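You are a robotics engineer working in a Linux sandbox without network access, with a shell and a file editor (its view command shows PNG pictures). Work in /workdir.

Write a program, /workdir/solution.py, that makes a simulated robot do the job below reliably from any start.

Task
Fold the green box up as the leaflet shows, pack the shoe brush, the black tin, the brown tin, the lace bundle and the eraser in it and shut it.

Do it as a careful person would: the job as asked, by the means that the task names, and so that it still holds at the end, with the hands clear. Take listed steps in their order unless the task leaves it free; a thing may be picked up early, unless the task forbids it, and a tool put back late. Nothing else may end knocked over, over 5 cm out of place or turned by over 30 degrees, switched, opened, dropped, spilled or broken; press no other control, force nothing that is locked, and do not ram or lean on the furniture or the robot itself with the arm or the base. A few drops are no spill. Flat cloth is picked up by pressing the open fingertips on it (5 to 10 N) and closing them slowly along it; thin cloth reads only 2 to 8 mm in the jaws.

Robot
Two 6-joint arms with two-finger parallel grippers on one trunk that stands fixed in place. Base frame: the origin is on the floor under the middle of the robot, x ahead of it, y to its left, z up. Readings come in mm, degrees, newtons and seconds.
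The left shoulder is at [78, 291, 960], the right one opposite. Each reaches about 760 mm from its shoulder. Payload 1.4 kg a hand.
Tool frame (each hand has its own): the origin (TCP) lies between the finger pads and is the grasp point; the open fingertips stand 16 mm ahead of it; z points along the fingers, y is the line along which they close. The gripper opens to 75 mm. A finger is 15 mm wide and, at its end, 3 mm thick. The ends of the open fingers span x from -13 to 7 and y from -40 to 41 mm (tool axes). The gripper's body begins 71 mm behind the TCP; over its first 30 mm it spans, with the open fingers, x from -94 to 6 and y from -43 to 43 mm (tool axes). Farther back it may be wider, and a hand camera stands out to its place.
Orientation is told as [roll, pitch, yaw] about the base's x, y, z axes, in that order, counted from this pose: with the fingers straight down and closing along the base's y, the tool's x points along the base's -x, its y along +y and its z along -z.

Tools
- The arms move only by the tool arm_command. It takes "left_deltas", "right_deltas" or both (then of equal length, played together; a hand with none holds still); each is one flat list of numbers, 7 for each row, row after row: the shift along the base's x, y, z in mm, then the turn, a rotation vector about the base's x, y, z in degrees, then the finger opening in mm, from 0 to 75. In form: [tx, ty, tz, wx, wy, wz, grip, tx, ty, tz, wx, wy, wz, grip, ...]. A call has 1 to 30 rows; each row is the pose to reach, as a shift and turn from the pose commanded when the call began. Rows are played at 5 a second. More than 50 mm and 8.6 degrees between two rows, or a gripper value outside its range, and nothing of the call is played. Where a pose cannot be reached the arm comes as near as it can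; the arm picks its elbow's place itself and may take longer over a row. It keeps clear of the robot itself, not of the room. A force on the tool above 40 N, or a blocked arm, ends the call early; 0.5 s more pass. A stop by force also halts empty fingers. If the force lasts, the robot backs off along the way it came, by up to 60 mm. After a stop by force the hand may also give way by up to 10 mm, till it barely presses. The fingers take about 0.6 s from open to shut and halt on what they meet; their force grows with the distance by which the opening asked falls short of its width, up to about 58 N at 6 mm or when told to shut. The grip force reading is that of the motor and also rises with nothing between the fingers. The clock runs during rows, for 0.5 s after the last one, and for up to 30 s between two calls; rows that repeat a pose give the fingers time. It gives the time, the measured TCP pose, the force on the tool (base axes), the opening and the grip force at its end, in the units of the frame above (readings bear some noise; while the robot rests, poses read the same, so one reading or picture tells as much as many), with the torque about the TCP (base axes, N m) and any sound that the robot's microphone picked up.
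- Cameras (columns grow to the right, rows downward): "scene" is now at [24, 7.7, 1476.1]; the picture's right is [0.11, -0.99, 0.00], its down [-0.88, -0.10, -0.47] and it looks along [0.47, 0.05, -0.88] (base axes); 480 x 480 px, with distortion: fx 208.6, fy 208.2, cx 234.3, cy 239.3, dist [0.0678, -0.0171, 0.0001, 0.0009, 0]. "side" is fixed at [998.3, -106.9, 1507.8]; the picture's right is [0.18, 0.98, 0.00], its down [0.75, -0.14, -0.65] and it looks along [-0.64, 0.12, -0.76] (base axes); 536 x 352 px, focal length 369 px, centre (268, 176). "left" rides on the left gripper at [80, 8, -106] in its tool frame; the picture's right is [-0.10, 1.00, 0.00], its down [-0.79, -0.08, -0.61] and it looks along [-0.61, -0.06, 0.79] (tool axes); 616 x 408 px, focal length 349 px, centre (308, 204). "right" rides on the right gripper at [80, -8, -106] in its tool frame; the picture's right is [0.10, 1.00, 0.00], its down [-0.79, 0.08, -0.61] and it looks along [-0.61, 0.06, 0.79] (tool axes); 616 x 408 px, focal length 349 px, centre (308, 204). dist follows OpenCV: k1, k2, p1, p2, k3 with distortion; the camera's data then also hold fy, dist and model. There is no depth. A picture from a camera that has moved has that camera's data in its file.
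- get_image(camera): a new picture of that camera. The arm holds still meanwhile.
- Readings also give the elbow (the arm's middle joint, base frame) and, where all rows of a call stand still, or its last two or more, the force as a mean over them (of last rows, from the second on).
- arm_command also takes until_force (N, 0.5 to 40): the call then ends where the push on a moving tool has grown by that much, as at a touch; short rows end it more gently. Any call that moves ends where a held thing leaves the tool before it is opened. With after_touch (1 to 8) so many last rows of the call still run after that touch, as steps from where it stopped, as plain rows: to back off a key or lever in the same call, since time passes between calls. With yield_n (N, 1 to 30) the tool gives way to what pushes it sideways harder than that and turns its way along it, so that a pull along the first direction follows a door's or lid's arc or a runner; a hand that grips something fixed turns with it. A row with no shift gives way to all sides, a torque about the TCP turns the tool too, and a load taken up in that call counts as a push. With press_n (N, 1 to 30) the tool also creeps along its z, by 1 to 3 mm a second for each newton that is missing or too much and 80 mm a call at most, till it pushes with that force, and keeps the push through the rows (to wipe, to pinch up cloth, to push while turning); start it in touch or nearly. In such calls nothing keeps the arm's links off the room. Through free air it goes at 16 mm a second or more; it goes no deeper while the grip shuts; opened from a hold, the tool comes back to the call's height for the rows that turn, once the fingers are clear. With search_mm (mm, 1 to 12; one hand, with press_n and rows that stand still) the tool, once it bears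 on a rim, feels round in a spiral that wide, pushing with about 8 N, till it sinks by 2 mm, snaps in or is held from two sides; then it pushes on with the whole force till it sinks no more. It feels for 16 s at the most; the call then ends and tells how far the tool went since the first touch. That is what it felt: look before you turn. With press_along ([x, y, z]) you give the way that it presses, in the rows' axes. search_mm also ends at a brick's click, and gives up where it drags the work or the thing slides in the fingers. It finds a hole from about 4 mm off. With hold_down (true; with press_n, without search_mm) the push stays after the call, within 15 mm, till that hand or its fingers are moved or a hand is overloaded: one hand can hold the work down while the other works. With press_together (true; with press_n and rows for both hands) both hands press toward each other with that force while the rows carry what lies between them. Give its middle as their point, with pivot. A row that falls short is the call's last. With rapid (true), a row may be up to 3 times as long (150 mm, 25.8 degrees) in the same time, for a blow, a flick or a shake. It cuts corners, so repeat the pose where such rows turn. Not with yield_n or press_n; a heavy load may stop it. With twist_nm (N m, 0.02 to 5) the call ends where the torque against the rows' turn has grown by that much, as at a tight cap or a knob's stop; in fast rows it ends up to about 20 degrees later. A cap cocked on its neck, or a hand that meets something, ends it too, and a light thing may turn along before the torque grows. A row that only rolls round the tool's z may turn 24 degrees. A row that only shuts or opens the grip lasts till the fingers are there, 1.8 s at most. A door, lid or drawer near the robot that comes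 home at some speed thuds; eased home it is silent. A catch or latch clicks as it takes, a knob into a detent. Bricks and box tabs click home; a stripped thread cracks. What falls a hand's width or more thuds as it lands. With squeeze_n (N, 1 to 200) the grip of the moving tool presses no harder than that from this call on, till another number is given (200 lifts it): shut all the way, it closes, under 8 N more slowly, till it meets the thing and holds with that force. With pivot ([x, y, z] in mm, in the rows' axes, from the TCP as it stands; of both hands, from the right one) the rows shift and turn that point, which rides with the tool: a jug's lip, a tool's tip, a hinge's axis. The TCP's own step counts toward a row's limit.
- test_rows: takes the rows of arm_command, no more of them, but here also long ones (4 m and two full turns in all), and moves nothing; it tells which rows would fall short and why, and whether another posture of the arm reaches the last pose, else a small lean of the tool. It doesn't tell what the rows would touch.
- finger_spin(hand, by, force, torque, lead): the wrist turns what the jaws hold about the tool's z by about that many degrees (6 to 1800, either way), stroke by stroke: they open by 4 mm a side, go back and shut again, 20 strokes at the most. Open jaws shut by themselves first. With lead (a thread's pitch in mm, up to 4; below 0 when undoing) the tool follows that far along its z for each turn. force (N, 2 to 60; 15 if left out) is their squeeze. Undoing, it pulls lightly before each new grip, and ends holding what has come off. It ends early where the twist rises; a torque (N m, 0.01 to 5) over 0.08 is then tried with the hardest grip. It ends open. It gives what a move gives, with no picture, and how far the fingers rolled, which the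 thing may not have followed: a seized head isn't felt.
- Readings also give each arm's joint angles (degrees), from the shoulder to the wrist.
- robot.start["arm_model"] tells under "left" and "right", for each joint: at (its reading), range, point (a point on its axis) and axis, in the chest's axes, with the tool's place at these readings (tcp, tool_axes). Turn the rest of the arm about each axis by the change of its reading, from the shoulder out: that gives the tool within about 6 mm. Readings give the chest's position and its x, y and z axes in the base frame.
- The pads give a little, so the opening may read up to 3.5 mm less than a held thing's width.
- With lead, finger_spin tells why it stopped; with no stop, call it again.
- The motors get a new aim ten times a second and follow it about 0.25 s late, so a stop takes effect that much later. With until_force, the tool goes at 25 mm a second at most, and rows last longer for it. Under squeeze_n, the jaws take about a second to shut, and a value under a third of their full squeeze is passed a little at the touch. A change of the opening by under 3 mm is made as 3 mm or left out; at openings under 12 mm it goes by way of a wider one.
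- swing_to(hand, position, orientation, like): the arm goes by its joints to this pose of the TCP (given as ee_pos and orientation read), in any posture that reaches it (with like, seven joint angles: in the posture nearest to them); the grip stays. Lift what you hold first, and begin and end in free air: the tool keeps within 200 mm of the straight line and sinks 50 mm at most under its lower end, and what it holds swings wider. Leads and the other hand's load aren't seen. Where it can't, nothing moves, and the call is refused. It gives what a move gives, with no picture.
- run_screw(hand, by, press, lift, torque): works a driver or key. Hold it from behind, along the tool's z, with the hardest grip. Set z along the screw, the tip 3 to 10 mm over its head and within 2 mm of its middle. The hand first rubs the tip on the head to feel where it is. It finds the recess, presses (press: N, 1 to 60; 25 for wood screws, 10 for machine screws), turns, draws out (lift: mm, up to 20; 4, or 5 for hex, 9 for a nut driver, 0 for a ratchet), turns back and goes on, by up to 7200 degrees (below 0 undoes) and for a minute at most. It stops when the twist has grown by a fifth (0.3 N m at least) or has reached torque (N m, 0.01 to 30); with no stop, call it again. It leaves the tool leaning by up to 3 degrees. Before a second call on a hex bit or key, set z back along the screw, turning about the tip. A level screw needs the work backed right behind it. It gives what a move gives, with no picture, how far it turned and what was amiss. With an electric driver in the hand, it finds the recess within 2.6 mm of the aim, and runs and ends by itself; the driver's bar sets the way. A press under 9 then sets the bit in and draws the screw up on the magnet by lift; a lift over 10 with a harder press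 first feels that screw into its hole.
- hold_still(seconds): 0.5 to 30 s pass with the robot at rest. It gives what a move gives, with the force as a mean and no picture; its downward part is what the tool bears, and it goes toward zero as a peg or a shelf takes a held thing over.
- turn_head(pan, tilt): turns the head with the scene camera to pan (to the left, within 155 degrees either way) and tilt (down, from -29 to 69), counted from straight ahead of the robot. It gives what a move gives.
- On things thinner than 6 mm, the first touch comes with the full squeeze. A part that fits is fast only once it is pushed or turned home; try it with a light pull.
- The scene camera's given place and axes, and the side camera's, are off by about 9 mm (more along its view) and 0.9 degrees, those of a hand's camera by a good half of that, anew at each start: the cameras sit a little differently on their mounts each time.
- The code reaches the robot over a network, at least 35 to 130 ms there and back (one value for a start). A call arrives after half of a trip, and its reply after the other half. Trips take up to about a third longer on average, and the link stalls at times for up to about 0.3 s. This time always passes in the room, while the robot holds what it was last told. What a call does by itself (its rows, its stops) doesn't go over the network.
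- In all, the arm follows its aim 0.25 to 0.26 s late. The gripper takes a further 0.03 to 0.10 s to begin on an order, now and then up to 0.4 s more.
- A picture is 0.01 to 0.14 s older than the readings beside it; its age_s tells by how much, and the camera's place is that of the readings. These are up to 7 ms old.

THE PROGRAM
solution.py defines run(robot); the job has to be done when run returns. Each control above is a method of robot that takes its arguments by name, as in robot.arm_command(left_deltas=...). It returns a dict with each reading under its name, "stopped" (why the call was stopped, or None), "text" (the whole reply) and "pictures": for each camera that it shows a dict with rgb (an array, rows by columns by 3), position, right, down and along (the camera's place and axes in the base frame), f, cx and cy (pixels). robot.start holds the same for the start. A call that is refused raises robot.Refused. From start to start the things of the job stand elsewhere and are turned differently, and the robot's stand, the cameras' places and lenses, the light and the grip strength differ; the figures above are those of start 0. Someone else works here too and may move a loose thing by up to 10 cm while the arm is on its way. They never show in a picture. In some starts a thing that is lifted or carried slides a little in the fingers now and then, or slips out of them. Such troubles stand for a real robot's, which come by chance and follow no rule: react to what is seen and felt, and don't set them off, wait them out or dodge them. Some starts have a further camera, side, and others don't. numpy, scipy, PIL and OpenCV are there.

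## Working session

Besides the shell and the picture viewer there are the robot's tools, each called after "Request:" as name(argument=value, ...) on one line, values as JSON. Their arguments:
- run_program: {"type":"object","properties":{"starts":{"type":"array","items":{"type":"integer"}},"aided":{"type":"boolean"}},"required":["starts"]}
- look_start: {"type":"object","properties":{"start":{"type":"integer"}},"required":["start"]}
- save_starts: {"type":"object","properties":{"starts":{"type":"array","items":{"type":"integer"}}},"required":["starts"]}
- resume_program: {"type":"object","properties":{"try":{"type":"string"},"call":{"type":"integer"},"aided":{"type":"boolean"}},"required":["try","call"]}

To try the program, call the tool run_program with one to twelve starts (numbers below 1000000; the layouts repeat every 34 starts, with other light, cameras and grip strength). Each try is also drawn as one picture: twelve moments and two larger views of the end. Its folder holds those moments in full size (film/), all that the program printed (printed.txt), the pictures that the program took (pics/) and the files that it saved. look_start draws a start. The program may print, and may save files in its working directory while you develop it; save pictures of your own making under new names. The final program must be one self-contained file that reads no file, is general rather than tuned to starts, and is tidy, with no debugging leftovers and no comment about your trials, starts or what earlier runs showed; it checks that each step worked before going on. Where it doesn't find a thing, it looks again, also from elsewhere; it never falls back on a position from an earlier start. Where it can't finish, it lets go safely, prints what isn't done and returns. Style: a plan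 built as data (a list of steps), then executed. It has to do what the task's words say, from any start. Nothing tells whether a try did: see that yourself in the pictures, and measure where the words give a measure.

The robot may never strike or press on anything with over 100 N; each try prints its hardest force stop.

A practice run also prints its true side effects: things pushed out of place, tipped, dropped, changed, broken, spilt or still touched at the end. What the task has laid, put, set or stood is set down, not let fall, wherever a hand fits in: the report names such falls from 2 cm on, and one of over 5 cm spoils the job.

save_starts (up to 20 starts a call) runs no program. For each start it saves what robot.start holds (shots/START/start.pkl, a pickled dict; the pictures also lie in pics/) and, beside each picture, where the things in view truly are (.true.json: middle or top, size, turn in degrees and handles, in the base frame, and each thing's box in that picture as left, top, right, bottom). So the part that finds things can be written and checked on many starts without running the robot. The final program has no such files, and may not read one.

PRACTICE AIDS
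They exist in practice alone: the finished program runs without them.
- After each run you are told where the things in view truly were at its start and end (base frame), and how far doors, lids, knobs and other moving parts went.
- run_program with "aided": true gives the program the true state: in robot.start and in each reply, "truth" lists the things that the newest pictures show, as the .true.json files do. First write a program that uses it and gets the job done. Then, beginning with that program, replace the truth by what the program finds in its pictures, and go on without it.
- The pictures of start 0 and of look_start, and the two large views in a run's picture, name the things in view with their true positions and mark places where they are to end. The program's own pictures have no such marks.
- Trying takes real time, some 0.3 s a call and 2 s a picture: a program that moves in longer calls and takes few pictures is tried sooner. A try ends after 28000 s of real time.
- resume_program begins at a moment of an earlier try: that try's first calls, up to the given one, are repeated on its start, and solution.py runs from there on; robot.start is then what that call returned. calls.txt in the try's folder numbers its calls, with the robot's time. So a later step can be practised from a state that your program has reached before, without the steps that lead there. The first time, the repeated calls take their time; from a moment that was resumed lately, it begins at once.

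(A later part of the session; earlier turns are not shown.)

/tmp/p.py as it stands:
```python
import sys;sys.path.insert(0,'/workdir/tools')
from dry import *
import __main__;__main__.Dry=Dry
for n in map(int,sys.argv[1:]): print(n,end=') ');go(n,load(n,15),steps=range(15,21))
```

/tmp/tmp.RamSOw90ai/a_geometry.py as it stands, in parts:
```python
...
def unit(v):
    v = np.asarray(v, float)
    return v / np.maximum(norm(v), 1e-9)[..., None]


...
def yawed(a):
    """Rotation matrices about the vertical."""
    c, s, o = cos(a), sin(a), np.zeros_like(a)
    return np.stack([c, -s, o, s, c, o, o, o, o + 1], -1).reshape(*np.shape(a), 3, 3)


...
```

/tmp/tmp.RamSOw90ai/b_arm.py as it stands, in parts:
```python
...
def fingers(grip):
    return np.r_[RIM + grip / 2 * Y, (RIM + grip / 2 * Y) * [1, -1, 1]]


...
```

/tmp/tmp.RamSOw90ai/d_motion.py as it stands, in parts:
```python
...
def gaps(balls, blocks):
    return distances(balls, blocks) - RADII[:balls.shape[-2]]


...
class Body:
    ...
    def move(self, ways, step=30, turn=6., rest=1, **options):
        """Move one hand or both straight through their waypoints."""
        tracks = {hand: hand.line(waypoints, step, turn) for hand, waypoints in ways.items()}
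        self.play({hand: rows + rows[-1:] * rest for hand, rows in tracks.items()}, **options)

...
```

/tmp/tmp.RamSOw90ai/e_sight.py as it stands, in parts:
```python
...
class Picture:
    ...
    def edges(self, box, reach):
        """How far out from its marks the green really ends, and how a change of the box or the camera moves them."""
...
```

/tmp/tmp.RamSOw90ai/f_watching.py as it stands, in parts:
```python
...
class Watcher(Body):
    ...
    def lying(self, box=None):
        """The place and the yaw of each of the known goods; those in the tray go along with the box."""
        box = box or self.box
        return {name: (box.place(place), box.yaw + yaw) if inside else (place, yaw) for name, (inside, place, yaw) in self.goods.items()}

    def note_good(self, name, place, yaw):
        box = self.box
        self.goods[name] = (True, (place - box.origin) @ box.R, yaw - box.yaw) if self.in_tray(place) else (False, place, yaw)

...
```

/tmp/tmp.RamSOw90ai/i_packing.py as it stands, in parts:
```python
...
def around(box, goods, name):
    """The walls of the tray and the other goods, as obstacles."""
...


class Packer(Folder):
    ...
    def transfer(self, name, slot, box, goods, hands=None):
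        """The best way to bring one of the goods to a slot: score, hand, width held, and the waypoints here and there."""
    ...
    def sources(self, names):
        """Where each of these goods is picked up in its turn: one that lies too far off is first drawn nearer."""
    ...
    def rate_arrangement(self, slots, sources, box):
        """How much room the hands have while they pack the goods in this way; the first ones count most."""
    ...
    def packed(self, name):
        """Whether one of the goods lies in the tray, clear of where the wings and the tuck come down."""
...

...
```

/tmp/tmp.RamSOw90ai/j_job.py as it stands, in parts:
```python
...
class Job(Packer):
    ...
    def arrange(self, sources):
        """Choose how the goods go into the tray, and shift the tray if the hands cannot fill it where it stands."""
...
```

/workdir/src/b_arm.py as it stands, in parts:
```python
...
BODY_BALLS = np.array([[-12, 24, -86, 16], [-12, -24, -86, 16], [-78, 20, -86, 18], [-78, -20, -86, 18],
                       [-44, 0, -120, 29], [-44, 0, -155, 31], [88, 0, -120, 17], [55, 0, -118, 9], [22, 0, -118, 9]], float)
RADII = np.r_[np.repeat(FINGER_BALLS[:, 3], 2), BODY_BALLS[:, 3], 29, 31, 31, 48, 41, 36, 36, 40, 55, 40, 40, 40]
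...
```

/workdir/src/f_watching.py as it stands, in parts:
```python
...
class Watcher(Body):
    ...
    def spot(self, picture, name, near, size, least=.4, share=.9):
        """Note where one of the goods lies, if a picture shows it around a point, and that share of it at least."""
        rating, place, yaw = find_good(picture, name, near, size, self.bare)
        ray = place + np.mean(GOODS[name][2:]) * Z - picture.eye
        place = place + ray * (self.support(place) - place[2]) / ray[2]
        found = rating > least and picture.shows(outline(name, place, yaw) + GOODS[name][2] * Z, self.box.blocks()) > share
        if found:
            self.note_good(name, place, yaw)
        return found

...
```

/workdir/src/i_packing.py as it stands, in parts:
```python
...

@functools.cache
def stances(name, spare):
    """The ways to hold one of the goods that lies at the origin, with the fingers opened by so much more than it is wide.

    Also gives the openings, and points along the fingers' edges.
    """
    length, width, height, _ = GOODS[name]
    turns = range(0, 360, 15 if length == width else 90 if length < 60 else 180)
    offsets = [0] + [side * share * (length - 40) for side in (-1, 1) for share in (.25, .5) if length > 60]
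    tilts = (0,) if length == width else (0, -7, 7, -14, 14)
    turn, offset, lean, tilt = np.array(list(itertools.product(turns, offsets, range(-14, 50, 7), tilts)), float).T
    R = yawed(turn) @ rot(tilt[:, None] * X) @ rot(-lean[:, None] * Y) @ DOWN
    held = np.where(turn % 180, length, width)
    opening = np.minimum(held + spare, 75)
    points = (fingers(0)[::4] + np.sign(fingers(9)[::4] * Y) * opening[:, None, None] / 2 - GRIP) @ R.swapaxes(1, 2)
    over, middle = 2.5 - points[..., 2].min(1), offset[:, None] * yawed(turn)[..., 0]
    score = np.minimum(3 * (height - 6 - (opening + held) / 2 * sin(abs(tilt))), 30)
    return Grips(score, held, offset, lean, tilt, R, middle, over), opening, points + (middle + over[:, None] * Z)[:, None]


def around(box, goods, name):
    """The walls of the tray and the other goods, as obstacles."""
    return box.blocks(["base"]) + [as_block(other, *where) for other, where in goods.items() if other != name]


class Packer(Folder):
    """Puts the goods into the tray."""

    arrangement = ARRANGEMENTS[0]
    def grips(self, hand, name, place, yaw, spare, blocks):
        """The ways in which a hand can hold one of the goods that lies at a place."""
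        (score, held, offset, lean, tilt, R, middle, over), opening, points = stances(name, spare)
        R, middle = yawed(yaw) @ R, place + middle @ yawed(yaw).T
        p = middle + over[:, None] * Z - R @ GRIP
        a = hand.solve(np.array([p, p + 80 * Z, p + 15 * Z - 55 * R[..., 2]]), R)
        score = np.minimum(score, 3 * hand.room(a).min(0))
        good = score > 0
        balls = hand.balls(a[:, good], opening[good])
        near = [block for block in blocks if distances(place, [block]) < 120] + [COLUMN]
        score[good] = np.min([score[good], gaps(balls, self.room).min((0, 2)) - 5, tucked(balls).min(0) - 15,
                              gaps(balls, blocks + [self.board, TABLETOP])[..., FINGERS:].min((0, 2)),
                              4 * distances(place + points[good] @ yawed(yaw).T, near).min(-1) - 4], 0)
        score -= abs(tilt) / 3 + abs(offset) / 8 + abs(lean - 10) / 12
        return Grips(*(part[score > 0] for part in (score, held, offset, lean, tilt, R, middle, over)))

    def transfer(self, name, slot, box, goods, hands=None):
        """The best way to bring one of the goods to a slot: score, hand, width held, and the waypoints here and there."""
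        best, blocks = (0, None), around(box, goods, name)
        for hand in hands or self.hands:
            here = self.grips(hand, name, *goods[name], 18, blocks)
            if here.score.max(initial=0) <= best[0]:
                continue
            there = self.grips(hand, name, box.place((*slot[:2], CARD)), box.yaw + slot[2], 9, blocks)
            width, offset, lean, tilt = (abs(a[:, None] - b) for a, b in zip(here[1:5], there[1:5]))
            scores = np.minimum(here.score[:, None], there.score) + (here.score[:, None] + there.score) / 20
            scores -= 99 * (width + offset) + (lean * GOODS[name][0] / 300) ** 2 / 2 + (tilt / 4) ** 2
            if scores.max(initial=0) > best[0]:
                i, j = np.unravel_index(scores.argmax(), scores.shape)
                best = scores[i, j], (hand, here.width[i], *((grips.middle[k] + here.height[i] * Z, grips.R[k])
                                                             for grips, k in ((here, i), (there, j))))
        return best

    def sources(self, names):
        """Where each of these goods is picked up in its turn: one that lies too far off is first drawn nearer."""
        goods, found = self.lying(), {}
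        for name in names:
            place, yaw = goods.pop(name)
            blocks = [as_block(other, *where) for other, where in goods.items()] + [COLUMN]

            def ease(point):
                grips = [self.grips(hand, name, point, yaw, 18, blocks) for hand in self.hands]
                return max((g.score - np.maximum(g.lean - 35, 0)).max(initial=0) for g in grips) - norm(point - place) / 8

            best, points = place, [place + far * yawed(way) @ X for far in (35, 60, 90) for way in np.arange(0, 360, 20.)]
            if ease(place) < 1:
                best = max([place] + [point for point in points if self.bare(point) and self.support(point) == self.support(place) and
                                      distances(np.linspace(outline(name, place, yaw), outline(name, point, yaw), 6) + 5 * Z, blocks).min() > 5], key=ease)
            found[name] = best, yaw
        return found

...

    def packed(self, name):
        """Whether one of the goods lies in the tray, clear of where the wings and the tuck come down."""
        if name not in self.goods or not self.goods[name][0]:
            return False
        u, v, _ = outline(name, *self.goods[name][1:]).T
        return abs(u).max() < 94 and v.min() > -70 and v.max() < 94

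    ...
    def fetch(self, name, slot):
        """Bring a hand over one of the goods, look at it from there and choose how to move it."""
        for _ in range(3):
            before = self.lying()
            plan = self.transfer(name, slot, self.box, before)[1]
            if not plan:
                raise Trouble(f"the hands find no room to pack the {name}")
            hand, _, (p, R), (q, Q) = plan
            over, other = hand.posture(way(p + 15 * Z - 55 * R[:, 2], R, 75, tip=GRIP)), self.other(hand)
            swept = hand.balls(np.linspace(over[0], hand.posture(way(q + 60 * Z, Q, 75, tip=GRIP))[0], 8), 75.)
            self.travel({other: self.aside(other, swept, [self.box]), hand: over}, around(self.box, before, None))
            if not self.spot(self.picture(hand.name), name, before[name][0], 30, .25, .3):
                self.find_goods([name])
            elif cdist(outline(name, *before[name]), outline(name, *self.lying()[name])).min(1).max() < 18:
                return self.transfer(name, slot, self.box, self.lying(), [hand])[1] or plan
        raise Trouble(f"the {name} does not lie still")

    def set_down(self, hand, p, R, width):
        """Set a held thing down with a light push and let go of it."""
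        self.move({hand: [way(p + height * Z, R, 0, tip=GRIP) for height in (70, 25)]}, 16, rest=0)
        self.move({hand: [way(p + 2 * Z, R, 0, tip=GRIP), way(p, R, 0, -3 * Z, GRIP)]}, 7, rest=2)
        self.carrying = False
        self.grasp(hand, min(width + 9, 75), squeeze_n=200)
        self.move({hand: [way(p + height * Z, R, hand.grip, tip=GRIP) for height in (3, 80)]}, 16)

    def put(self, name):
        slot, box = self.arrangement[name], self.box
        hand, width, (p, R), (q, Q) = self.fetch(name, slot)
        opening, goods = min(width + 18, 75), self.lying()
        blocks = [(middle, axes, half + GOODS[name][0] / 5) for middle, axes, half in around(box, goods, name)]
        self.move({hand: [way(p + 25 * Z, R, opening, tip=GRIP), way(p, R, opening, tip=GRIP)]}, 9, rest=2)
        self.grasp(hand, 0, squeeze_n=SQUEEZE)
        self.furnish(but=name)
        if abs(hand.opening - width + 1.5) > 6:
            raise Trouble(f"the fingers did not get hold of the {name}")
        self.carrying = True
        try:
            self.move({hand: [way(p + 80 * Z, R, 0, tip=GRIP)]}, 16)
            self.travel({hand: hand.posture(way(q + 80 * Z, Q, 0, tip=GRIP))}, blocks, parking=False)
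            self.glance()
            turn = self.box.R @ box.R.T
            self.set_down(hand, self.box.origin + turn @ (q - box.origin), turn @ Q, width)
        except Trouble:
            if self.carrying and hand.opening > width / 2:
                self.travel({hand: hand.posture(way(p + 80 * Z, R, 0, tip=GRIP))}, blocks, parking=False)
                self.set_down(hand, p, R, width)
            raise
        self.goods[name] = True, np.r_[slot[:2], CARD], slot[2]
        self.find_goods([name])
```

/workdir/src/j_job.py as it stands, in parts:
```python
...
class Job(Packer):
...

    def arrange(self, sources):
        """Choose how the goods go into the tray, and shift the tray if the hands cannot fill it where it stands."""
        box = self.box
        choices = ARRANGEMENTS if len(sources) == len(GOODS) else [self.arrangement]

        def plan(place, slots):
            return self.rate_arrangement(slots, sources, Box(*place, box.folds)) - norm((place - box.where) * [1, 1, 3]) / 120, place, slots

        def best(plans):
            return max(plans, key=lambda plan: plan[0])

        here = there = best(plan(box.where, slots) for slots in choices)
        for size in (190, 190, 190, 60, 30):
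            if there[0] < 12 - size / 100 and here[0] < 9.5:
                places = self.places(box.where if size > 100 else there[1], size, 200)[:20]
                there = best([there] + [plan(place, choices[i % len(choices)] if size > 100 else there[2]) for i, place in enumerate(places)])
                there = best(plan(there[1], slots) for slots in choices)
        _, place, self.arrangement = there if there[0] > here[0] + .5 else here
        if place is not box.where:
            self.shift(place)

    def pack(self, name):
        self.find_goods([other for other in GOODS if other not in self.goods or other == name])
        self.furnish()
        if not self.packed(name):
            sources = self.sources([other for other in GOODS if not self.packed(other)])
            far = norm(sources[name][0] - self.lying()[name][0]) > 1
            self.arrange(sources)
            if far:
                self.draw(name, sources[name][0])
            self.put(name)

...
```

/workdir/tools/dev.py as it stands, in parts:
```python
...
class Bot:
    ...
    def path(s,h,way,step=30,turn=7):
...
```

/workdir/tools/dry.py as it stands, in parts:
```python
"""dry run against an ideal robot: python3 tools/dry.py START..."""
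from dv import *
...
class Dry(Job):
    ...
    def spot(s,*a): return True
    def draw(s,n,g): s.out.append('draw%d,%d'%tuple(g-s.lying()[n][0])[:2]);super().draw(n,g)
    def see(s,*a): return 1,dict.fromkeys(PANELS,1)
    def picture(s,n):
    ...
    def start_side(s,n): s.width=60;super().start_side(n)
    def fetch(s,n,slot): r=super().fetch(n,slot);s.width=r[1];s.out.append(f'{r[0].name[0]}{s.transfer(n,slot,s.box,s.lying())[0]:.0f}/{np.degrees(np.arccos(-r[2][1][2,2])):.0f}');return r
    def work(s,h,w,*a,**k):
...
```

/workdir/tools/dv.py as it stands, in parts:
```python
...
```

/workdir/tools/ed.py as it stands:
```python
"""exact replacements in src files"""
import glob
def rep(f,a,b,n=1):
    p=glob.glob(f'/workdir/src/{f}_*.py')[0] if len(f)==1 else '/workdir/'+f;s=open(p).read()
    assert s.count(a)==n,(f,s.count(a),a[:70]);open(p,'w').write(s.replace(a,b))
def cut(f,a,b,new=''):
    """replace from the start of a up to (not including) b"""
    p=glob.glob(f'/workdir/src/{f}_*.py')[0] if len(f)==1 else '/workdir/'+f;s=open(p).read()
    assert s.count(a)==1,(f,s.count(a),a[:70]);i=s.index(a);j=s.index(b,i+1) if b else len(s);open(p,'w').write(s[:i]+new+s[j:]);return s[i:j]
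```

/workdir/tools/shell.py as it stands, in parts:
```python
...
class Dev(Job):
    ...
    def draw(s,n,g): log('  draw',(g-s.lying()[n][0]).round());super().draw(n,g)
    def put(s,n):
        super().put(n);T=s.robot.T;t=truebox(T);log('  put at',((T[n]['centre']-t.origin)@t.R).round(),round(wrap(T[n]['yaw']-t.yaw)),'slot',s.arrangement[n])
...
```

Request:
resume_program(try="072_start3", call=697)

```text
start 3: the program ran to its end; ended at 1697 s after 34 calls; force stops 1, the hardest at 44 N; side effects: none; picture: runs/080_start3/film.png
truly, at the start (base frame, mm): green box middle [342.0, 208.0, 741.0], turned 81.0 degrees; shoe brush middle [614.0, -18.0, 760.0], turned -44.0 degrees; green box inside top [340.0, 208.0, 743.0], turned 81.0 degrees; black tin middle [647.0, 82.0, 759.0], turned -44.0 degrees; brown tin middle [712.0, 19.0, 759.0], turned -44.0 degrees; lace bundle middle [515.0, -62.0, 758.0], turned -44.0 degrees; eraser middle [586.0, -130.0, 759.0], turned -44.0 degrees; green box back wall middle [225.0, 226.0, 741.0], turned to -0.0 degrees (shut 90.0, open 0.0); green box left side middle [322.0, 81.0, 741.0], turned to 0.0 degrees (shut 90.0, open 0.0); green box left back ear middle [206.0, 99.0, 741.0], turned to 0.0 degrees (shut 90.0, open 0.0); yellow left-foot shoe last middle [501.0, -627.0, 1074.0], turned 141.0 degrees; green box front wall middle [459.0, 189.0, 741.0], turned to -0.0 degrees (shut 90.0, open 0.0); green box right side middle [362.0, 334.0, 741.0], turned to 0.0 degrees (shut 90.0, open 0.0); green box left front ear middle [438.0, 63.0, 741.0], turned to -0.0 degrees (shut 90.0, open 0.0); green box right back ear middle [246.0, 352.0, 741.0], turned to 0.0 degrees (shut 90.0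, open 0.0); green box lid middle [114.0, 243.0, 741.0], turned to -0.0 degrees (shut 90.0, open 0.0)
truly, at the end (base frame, mm): green box middle [374.0, 170.0, 741.0], turned -162.0 degrees; shoe brush middle [614.0, -18.0, 760.0], turned -44.0 degrees; green box inside top [374.0, 168.0, 743.0], turned -162.0 degrees; black tin middle [647.0, 82.0, 759.0], turned -44.0 degrees; brown tin middle [712.0, 19.0, 759.0], turned -44.0 degrees; eraser middle [586.0, -130.0, 759.0], turned -44.0 degrees; green box wall top middle [346.0, 254.0, 795.0], turned to 79.0 degrees (shut 90.0, open 0.0); green box front wall middle [345.0, 257.0, 768.0], turned to 89.6 degrees (shut 90.0, open 0.0); green box inner wall middle [347.0, 250.0, 770.0], turned to 100.0 degrees (shut 90.0, open 0.0); box leaflet middle [565.0, 453.0, 873.0], turned -50.0 degrees; green box left side middle [470.0, 202.0, 768.0], turned to 91.4 degrees (shut 90.0, open 0.0); green box right side middle [277.0, 137.0, 768.0], turned to 88.7 degrees (shut 90.0, open 0.0); green box left back ear middle [470.0, 108.0, 767.0], turned to 88.0 degrees (shut 90.0, open 0.0); green box right back ear middle [333.0, 61.0, 769.0], turned to 86.3 degrees (shut 90.0, open 0.0); green box back wall middle [410.0, 62.0, 756.0], turned to 34.0 degrees (shut 90.0, open 0.0); sandal making board middle [456.0, 322.0, 504.0], turned 135.0 degrees
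truly, parts that move: green box back wall turns from 90 (shut) to 0 (open) degrees: -0 at the start, -0 to 34 on the way, 34 at the end; green box left side turns from 90 (shut) to 0 (open) degrees: 0 at the start, 0 to 91.4 on the way, 91.4 at the end; green box left back ear turns from 90 (shut) to 0 (open) degrees: 0 at the start, 0 to 88 on the way, 88 at the end; green box front wall turns from 90 (shut) to 0 (open) degrees: -0 at the start, -0 to 89.6 on the way, 89.6 at the end; green box right side turns from 90 (shut) to 0 (open) degrees: 0 at the start, 0 to 88.7 on the way, 88.7 at the end; green box left front ear turns from 90 (shut) to 0 (open) degrees: -0 at the start, -0 to -0 on the way, -0 at the end; green box right back ear turns from 90 (shut) to 0 (open) degrees: 0 at the start, 0 to 86.3 on the way, 86.3 at the end; green box lid turns from 90 (shut) to 0 (open) degrees: -0 at the start, -0 to 17.8 on the way, 17.8 at the end
stopped at -1: a move was cut short: stopped in row 9 (left hand): the force on the tool passed its limit at 44 N (the readings are from after the stop); the commanded pose is now the measured one t=1697 real=67
```

```bash
cd /workdir && grep -v miss runs/080_start3/log.txt | cut -c1-170; tail -8 runs/080_start3/detail.txt | cut -c1-150
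```

```text
   spot black p1 [ -4. -11.] 0
   spot brown p1 [-7. -6.] 0
60.082163819341616 [380. 340. 740.]
40 now lean 40.2 tip 2.0 camball 36.3 [-2.4, 1.0, 10.5]
52 now lean 52.7 tip 2.0 camball 2.6 [-3.5, 2.2, 10.8]
56 now lean 55.2 tip 2.0 camball -4.3 [-1.6, -2.0, 14.9]
60 now lean 57.6 tip 8.6 camball -4.3 [0.3, -6.4, 29.6]
   ! 729 ['stopped in row 9 (left hand): the force on the tool passed its limit at 44 N (the readings are from after the ']
stopped at -1: a move was cut short: stopped in row 9 (left hand): the force on the tool passed its limit at 44 N (the readings are from after the stop); the commanded po
#723 l lag [ 1.4 -0.9 -1.2] F [0. 0. 0.] dev [ 0.3 -0.4 -0.6  1.2 -0.2  0.9] g0.0/36 |
#724 l lag [-2.5 -2.3  2. ] F [0. 0. 0.] dev [ 0.4  0.2 -0.   0.4 -0.2  0.4] g0.0/37 |
#725 l lag [ 7.1  3.4 -9. ] F [ 0.  0. -5.] dev [ 1.1  4.6  0.8  0.  -0.5  4.7] g0.0/37 |
#727 l lag [ 4.2 -0.  -2.8] F [0. 0. 0.] dev [ 0.3 -0.2 -0.2  1.2 -0.4  1.5] g0.0/37 |
#728 l lag [-1.4 -1.4  1.8] F [0. 0. 0.] dev [ 0.4  0.3  0.   0.5 -0.5  0.5] g0.0/37 |
#729 l lag [0. 0. 0.] F [0. 0. 0.] dev [0. 0. 0. 0. 0. 0.] g0.0/0 |
#730 l lag [ 0.2  0.1 -0.1] F [0. 0. 0.] dev [-0.  -0.  -0.1  0.4  0.   0.2] g0.0/0 |
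#731 l lag [-0.3  0.5  1.9] F [0. 0. 0.] dev [-0.3 -1.4 -0.4  0.1  0.8 -2.7] g0.0/0 |
```

```bash
cd /workdir && ./py - <<'E'
import sys;sys.path.insert(0,'/workdir/tools')
from ed import *
rep('b','[88, 0, -120, 17]','[83, 0, -121, 16]')
cut('i','@functools.cache','def around(','''@functools.cache
def stances(name, spare):
    """The ways to hold one of the goods that lies at the origin, with the fingers opened by so much more than it is wide.

    Also gives the openings, and points along the fingers' edges. A far thing is taken higher up, so that the hand can
    lean more before its camera meets the table.
    """
    length, width, height, _ = GOODS[name]
    turns = range(0, 360, 10 if length == width else 90 if length < 60 else 180)
    offsets = np.array([0, -.25, .25, -.5, .5]) * (length - 40) if length > 60 else (0, -7)
    tilts = (0,) if length == width else (0, -7, 7, -14, 14)
    leans = [(lean, 0) for lean in range(-14, 50, 7)] + [(53, 0), (56, 0), (56, 5), (58, 5)]
    turn, offset, tilt, lean, up = np.array([(*a, *b) for a in itertools.product(turns, offsets, tilts) for b in leans], float).T
    R = yawed(turn) @ rot(tilt[:, None] * X) @ rot(-lean[:, None] * Y) @ DOWN
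    held = np.where(turn % 180, length, width)
    opening = np.minimum(held + spare, 75)
    points = (fingers(0)[::4] + np.sign(fingers(9)[::4] * Y) * opening[:, None, None] / 2 - GRIP) @ R.swapaxes(1, 2)
    over, middle = 2.5 + up - points[..., 2].min(1), offset[:, None] * yawed(turn)[..., 0]
    score = np.minimum(3 * (height - 6 - up - (opening + held) / 2 * sin(abs(tilt))), 30)
    return Grips(score, held, offset, lean, tilt, R, middle, over), opening, points + (middle + over[:, None] * Z)[:, None]


def above(p, R):
    """The place to which a thing is lifted, a little way back along the fingers."""
    return p + 75 * Z - 12 * R[..., 2]


''')
rep('i','np.array([p, p + 80 * Z, p + 15','np.array([p, above(p, R), p + 15')
rep('i','''                              gaps(balls, blocks + [self.board, TABLETOP])[..., FINGERS:].min((0, 2)),
''','''                              gaps(balls, blocks)[..., FINGERS:].min((0, 2)),
                              2 * gaps(balls, [self.board, TABLETOP])[..., FINGERS:].min((0, 2)) + 4,
''')
rep('i','score -= abs(tilt) / 3 + abs(offset) / 8 + abs(lean - 10) / 12','score *= 1 - abs(tilt) / 90 - abs(offset) / 2.5 / GOODS[name][0] - abs(lean - 10) / 300')
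rep('i','''            scores = np.minimum(here.score[:, None], there.score) + (here.score[:, None] + there.score) / 20
            scores -= 99 * (width + offset) + (lean * GOODS[name][0] / 300) ** 2 / 2 + (tilt / 4) ** 2
''','''            level = 30 - 99 * (width + offset) - (lean * GOODS[name][0] / 240) ** 2 - (tilt / 2.5) ** 2
            scores = np.minimum(np.minimum(here.score[:, None], there.score), level)
            scores += (scores > 0) * (here.score[:, None] + there.score + level) / 20
''')
cut('i','    def sources(','    def packed(','''    def rate_arrangement(self, slots, names, box):
        """How much room the hands have while they pack these goods in this way, as far as they get."""
        goods, total = self.lying(box), 0
        for name in names:
            score = self.transfer(name, slots[name], box, goods)[0]
            if score <= 0:
                break
            goods[name] = box.place((*slots[name][:2], CARD)), box.yaw + slots[name][2]
            total += np.sqrt(18 * min(score, 18))
        return total / len(names)

''')
cut('i','    def draw(','    def fetch(','')
rep('i','''        self.move({hand: [way(p + height * Z, R, 0, tip=GRIP) for height in (70, 25)]}, 16, rest=0)''','''        self.move({hand: [way(q, R, 0, tip=GRIP) for q in (above(p, R), p + 25 * Z)]}, 16, rest=0)''')
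rep('i','''[way(p + height * Z, R, hand.grip, tip=GRIP) for height in (3, 80)]''','''[way(q, R, hand.grip, tip=GRIP) for q in (p + 3 * Z, above(p, R))]''')
rep('i','way(p + 80 * Z, R,','way(above(p, R), R,',2)
rep('i','way(q + 80 * Z, Q,','way(above(q, Q), Q,')
rep('i','way(q + 60 * Z, Q,','way(above(q, Q), Q,')
rep('j','def arrange(self, sources):','def arrange(self, names):')
rep('j','if len(sources) == len(GOODS)','if len(names) == len(GOODS)')
rep('j','(slots, sources, Box','(slots, names, Box')
rep('j','if there[0] < 12 - size / 100 and here[0] < 9.5:','if there[0] < 17 - size / 100 and here[0] < 13.5:')
cut('j','            sources = self.sources(','            self.put(name)','''            self.arrange([other for other in GOODS if not self.packed(other)])
''')
rep('f','''        if found:
            self.note_good(name, place, yaw)
''','''        if found and unit(ray)[2] > -.45 and name in self.goods:   # so flat a view tells only the bearing
            (before, yaw), ahead = self.lying()[name], unit(ray * [1, 1, 0])
            place = place - ahead * dot(place - before, ahead)
        if found:
            self.note_good(name, place, yaw)
''')
cut('tools/dry.py','    def draw(','    def see(','')
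cut('tools/shell.py','    def draw(','    def put(','')
E
sleep 200; ls /tmp/dry_1[6789]_15.pkl; (./py /tmp/p.py 1 3 4 11 16 > /tmp/p1.txt 2>&1 & ./py /tmp/p.py 12 0 24 26 17 > /tmp/p2.txt 2>&1; wait); cat /tmp/p1.txt /tmp/p2.txt | cut -c1-330
```

```text
/tmp/dry_16_15.pkl
/tmp/dry_17_15.pkl
/tmp/dry_18_15.pkl
/tmp/dry_19_15.pkl
1) 15: l17/35 | 16: l23/42 | 17: r23/49 | 18: r22/21 | 19: r34/14 | 20: l22 | cpu 9 rows 3596
3) 15: l20/35 | 16: l23/42 | 17: l17/56 | 18: r9/53 | 19: r28/28 | 20: l24 | cpu 7 rows 4245
4) 15: l6/56 | 16: r13/49 | 17: r13/56 | 18: r15/28 | 19: r19/29 | 20: >-45,-103,-4 l28 r27 | cpu 10 rows 3723
11) 15: l23/29 | 16: l14/42 | 17: r13/56 | 18: l23/21 | 19: r16/29 | 20: >-62,-51,36 l27 l27 | cpu 12 rows 4250
16) 15: l11/36 (29)| 16: l20/42 | 17: FAIL the hands find no room to pack the brown tin [406. 160.   8.] cpu 48 rows 3590
12) 15: >-121,34,21 l30 r29/22 | 16: r29/35 | 17: r31/42 | 18: r23/7 | 19: r22/7 | 20: >28,-4,-99 l22 l27 | cpu 27 rows 4010
0) 15: l15/36 | 16: l23/42 | 17: l15/58 | 18: r22/21 | 19: r14/20 | 20: l24 | cpu 8 rows 3728
24) 15: >-26,80,-6 l30 l26/29 | 16: l32/28 | 17: l34/7 | 18: l15/42 | 19: l25/22 | 20: >31,-110,-88 l22 l27 | cpu 30 rows 4677
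26) 15: >-21,9,-24 r30 r28/0 (25)| 16: r25/28 | 17: l33/28 | 18: l13/49 | 19: r27/35 | 20: l16 | cpu 31 rows 3737
17) 15: r19/14 | 16: r13/42 | 17: r12/49 | 18: r24/21 | 19: r33/21 | 20: >20,-94,64 l28 r27 | cpu 15 rows 3796
```

```bash
cd /workdir; cat /tmp/all.txt; ps aux | grep -c "[d]ry"; wc -c src/*; cat tools/shell.py
```

```text
3
  2271 src/a_geometry.py
  9402 src/b_arm.py
  4570 src/c_box.py
 12410 src/d_motion.py
 22065 src/e_sight.py
 12944 src/f_watching.py
 18526 src/g_folding.py
 17737 src/h_strokes.py
  8905 src/i_packing.py
 15208 src/j_job.py
  2525 src/k_plan.py
126563 total
"""development shell for the simulator: logs estimates against the truth, saves states for resuming"""
from dv import *
import dv,traceback,builtins
LOG=None
def log(*a):
    print(*a,file=LOG,flush=True) if LOG else print(*a)
dv.__dict__['print']=log
class Rec:
    def __init__(s,r): s.r=r;s.start=r.start;s.Refused=r.Refused;s.log=[];s.T={};s.fresh={};s.n=0;s.rows=0;s.t=r.start.get('time_s',0);s.take(r.start)
    def take(s,x):
        t=things(x);s.T.update(t);s.fresh.update(t);s.t=x.get('time_s',s.t)
    def __getattr__(s,k):
        f=getattr(s.r,k)
        def call(**a):
            x=f(**a);s.n+=1;s.take(x);s.rows+=len(a.get('left_deltas',()))//7
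            if k=='get_image':
                B=s.B;s.log.append(dict(camera=a['camera'],call=s.n,T=dict(s.T),hands=copy.deepcopy(B.hands),box=B.box and (B.box.where,B.box.folds),goods=dict(B.goods),head=B.head))
            elif x.get('stopped') and 'left the tool' not in x['stopped'] or 'heard' in x['text']:
                log('   !',s.n,[l[:110] for l in x['text'].split('\n') if l.startswith(('heard','stopped'))])
            return x
        return call
def truebox(T):
    g=T['green box'];return Box(*g['centre'][:2],g['yaw'],{TN.get(n[10:],n[10:]):x['now'] for n,x in T.items() if n.startswith('green box ') and 'now' in x})
class Dev(Job):
    peek=False
    def report(s,tag,show=()):
        R=s.robot
        if 'green box' not in R.T: return log(f'  #{R.n} {tag}',s.box.where.round(),*[f'{short(n)}={s.box.folds[n]:.0f}' for n in show])
        t=truebox(R.T);e=s.box.where-t.where;e[2]=wrap(e[2]);seen={TN.get(n[10:],n[10:]) for n in R.fresh};R.fresh={}
        bad=[n for n in PANELS if n in seen and(n in show or abs(s.box.folds[n]-t.folds[n])>(13 if n in('top','inner') else 7.5))];tilt=R.T['green box'].get('tilt',0)
        if bad or tilt>2 or tag<'see 0.7' or norm(e-getattr(s,'e0',99))>5: s.e0=e;log(f'  #{R.n} {tag}',t.where.round(),'e',e.round(),*[f'{short(n)}={t.folds[n]:.0f}{s.box.folds[n]-t.folds[n]:+.0f}' for n in bad],f'TILT {tilt}' if tilt and tilt>2 else '')
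    def see(s,loose=(),*a):
        r=super().see(loose,*a);s.report(f'see {r[0]:.2f} p{len(s.robot.log)}'+''.join(f' ~{r[1][n]:.1f}' for n in loose[:2]),loose if len(loose)<5 else ());return r
    def choose(s,*a): s.last=r=super().choose(*a);return r
    def begin(s,h,m,hold,*a):
        if h: log(f'  go {h.name[0]}{s.last[0]:.0f}',re.sub(r"np.\w+\((.*?)\)|'",r'\1',m.name)[:90],hold and (hold[0][:2],int(hold[1])))
        s.move_now=m;return super().begin(h,m,hold,*a)
    def shift(s,p): log('  shift',(p-s.box.where).round());super().shift(p)
    def work(s,h,w,*a,**k):
        super().work(h,w,*a,**k)
        if s.peek and 'green box' in s.robot.T:
            s.picture('scene');t=truebox(s.robot.T);pv=getattr(s,'prev',t);s.prev=t;q=lambda v:(v@t.R).round(1)
            log(f'    #{s.robot.n} {h.name[0]} lag',q(h.lag()),f'g{h.opening:.1f}',*([t.where.round()] if abs(t.where-pv.where).max()>1.5 else []),*[f'{short(n)}={t.folds[n]:.0f}' for n in PANELS if abs(t.folds[n]-pv.folds[n])>1.5])
    def tip(s,h,tip=TIP):
        """the true place of a point of the tool in the box's axes, from the hand's camera; and the estimate"""
        P=s.picture(h.name);t=truebox(s.robot.T);b=s.box;turn=t.R@b.R.T
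        P.eye,P.axes=t.origin+turn@(P.eye-b.origin),turn@P.axes;P.doubt=np.repeat([5,1.],3)
        share=fit(t,[P],freedom(.01,.01),(20,16,12,8,5,5,3,3))[1]
        R=P.axes@(rot(h.errors[12:15])@h.mount[1]).T;p=P.eye-R@(h.mount[0]+h.errors[9:12])
        return (p+R@tip-t.origin)@t.R,(h.at(tip)-b.origin)@b.R,share,t
    def play(s,tracks,**k):
        was=copy.deepcopy(s.hands)
        try: super().play(tracks,**k)
        except Trouble:
            pickle.dump((was,{h.name:t for h,t in tracks.items()},s.reply['text'],s.hands),open(f'stop_{s.robot.n}.pkl','wb'));raise
        finally:
            if s.box: builtins.print(f'#{s.robot.n}',*[f'{h.name[0]} lag {(h.lag()@s.box.R).round(1)} F {(h.wrench[:3]@s.box.R).round(1)} dev {(h.command-h.read).round(1)} g{h.opening:.1f}/{s.reply[h.name+"_grip_force"]:.0f} |' for h in tracks],file=DETAIL,flush=True)
    def spot(s,P,name,*a):
        r=super().spot(P,name,*a);t=s.robot.T.get(name)
        if r and t:
            p,y=s.lying()[name];e=p[:2]-t['centre'][:2];ey=wrap(2*(y-t['yaw']-90*(name=='eraser')))/2*('tin' not in name)
            if norm(e)>8 or abs(ey)>4 or s.peek: log('   spot',name[:5],f'p{len(s.robot.log)-1}',e.round(),round(ey))
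        elif not r: log('   miss',name[:5],f'p{len(s.robot.log)-1}')
        return r
    def fetch(s,*a):
        r=super().fetch(*a);log(f'  #{s.robot.n} fetch',r[0].name,r[1],'lean',[round(float(np.degrees(np.arccos(-x[1][2,2])))) for x in r[2:]]);return r
    def put(s,n):
        super().put(n);T=s.robot.T;t=truebox(T);log('  put at',((T[n]['centre']-t.origin)@t.R).round(),round(wrap(T[n]['yaw']-t.yaw)),'slot',s.arrangement[n])
    def save(s,i):
        pickle.dump({k:v for k,v in s.__dict__.items() if k not in('robot','last','move_now')}|dict(_n=s.robot.n,_T=s.robot.T),open(f'state_{i}.pkl','wb'))
def main(robot,state=None,first=0,last=99,peek=(),hook=None):
    global LOG,DETAIL
    LOG=open('log.txt','w');DETAIL=open('detail.txt','w');r=Rec(robot);t0=time.time();i=-1;end='finished'
    if state:
        B=Dev.__new__(Dev);d=pickle.load(open(state,'rb'));r.n=d.pop('_n');r.T=d.pop('_T');B.__dict__.update(d);B.robot=r
    else: B=Dev(r)
    r.B=B
    try:
        if not state: B.get_ready();B.report('ready')
        if hook: hook(B)
        for i,st in enumerate(PLAN):
            if first<=i<=last:
                B.save(i);log(f'{i} {st.words} #{r.n} t={r.t:.0f} real={time.time()-t0:.0f} cpu={time.process_time():.0f} rows={r.rows}');B.peek=i in peek;carry_out(B,st)
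        B.save(min(len(PLAN),last+1))
    except (Trouble,robot.Refused) as e: end=f'stopped at {i}: {e}';log(end);B.back_off()
    except Exception: end=f'crash at {i}';log(traceback.format_exc()[-900:])
    try:
        if last>=len(PLAN): B.stand_back()
    except Trouble as e: log(e)
    pickle.dump(dict(log=r.log,start=robot.start),open('rec.pkl','wb'));builtins.print(end,f't={r.t:.0f} real={time.time()-t0:.0f}')
```

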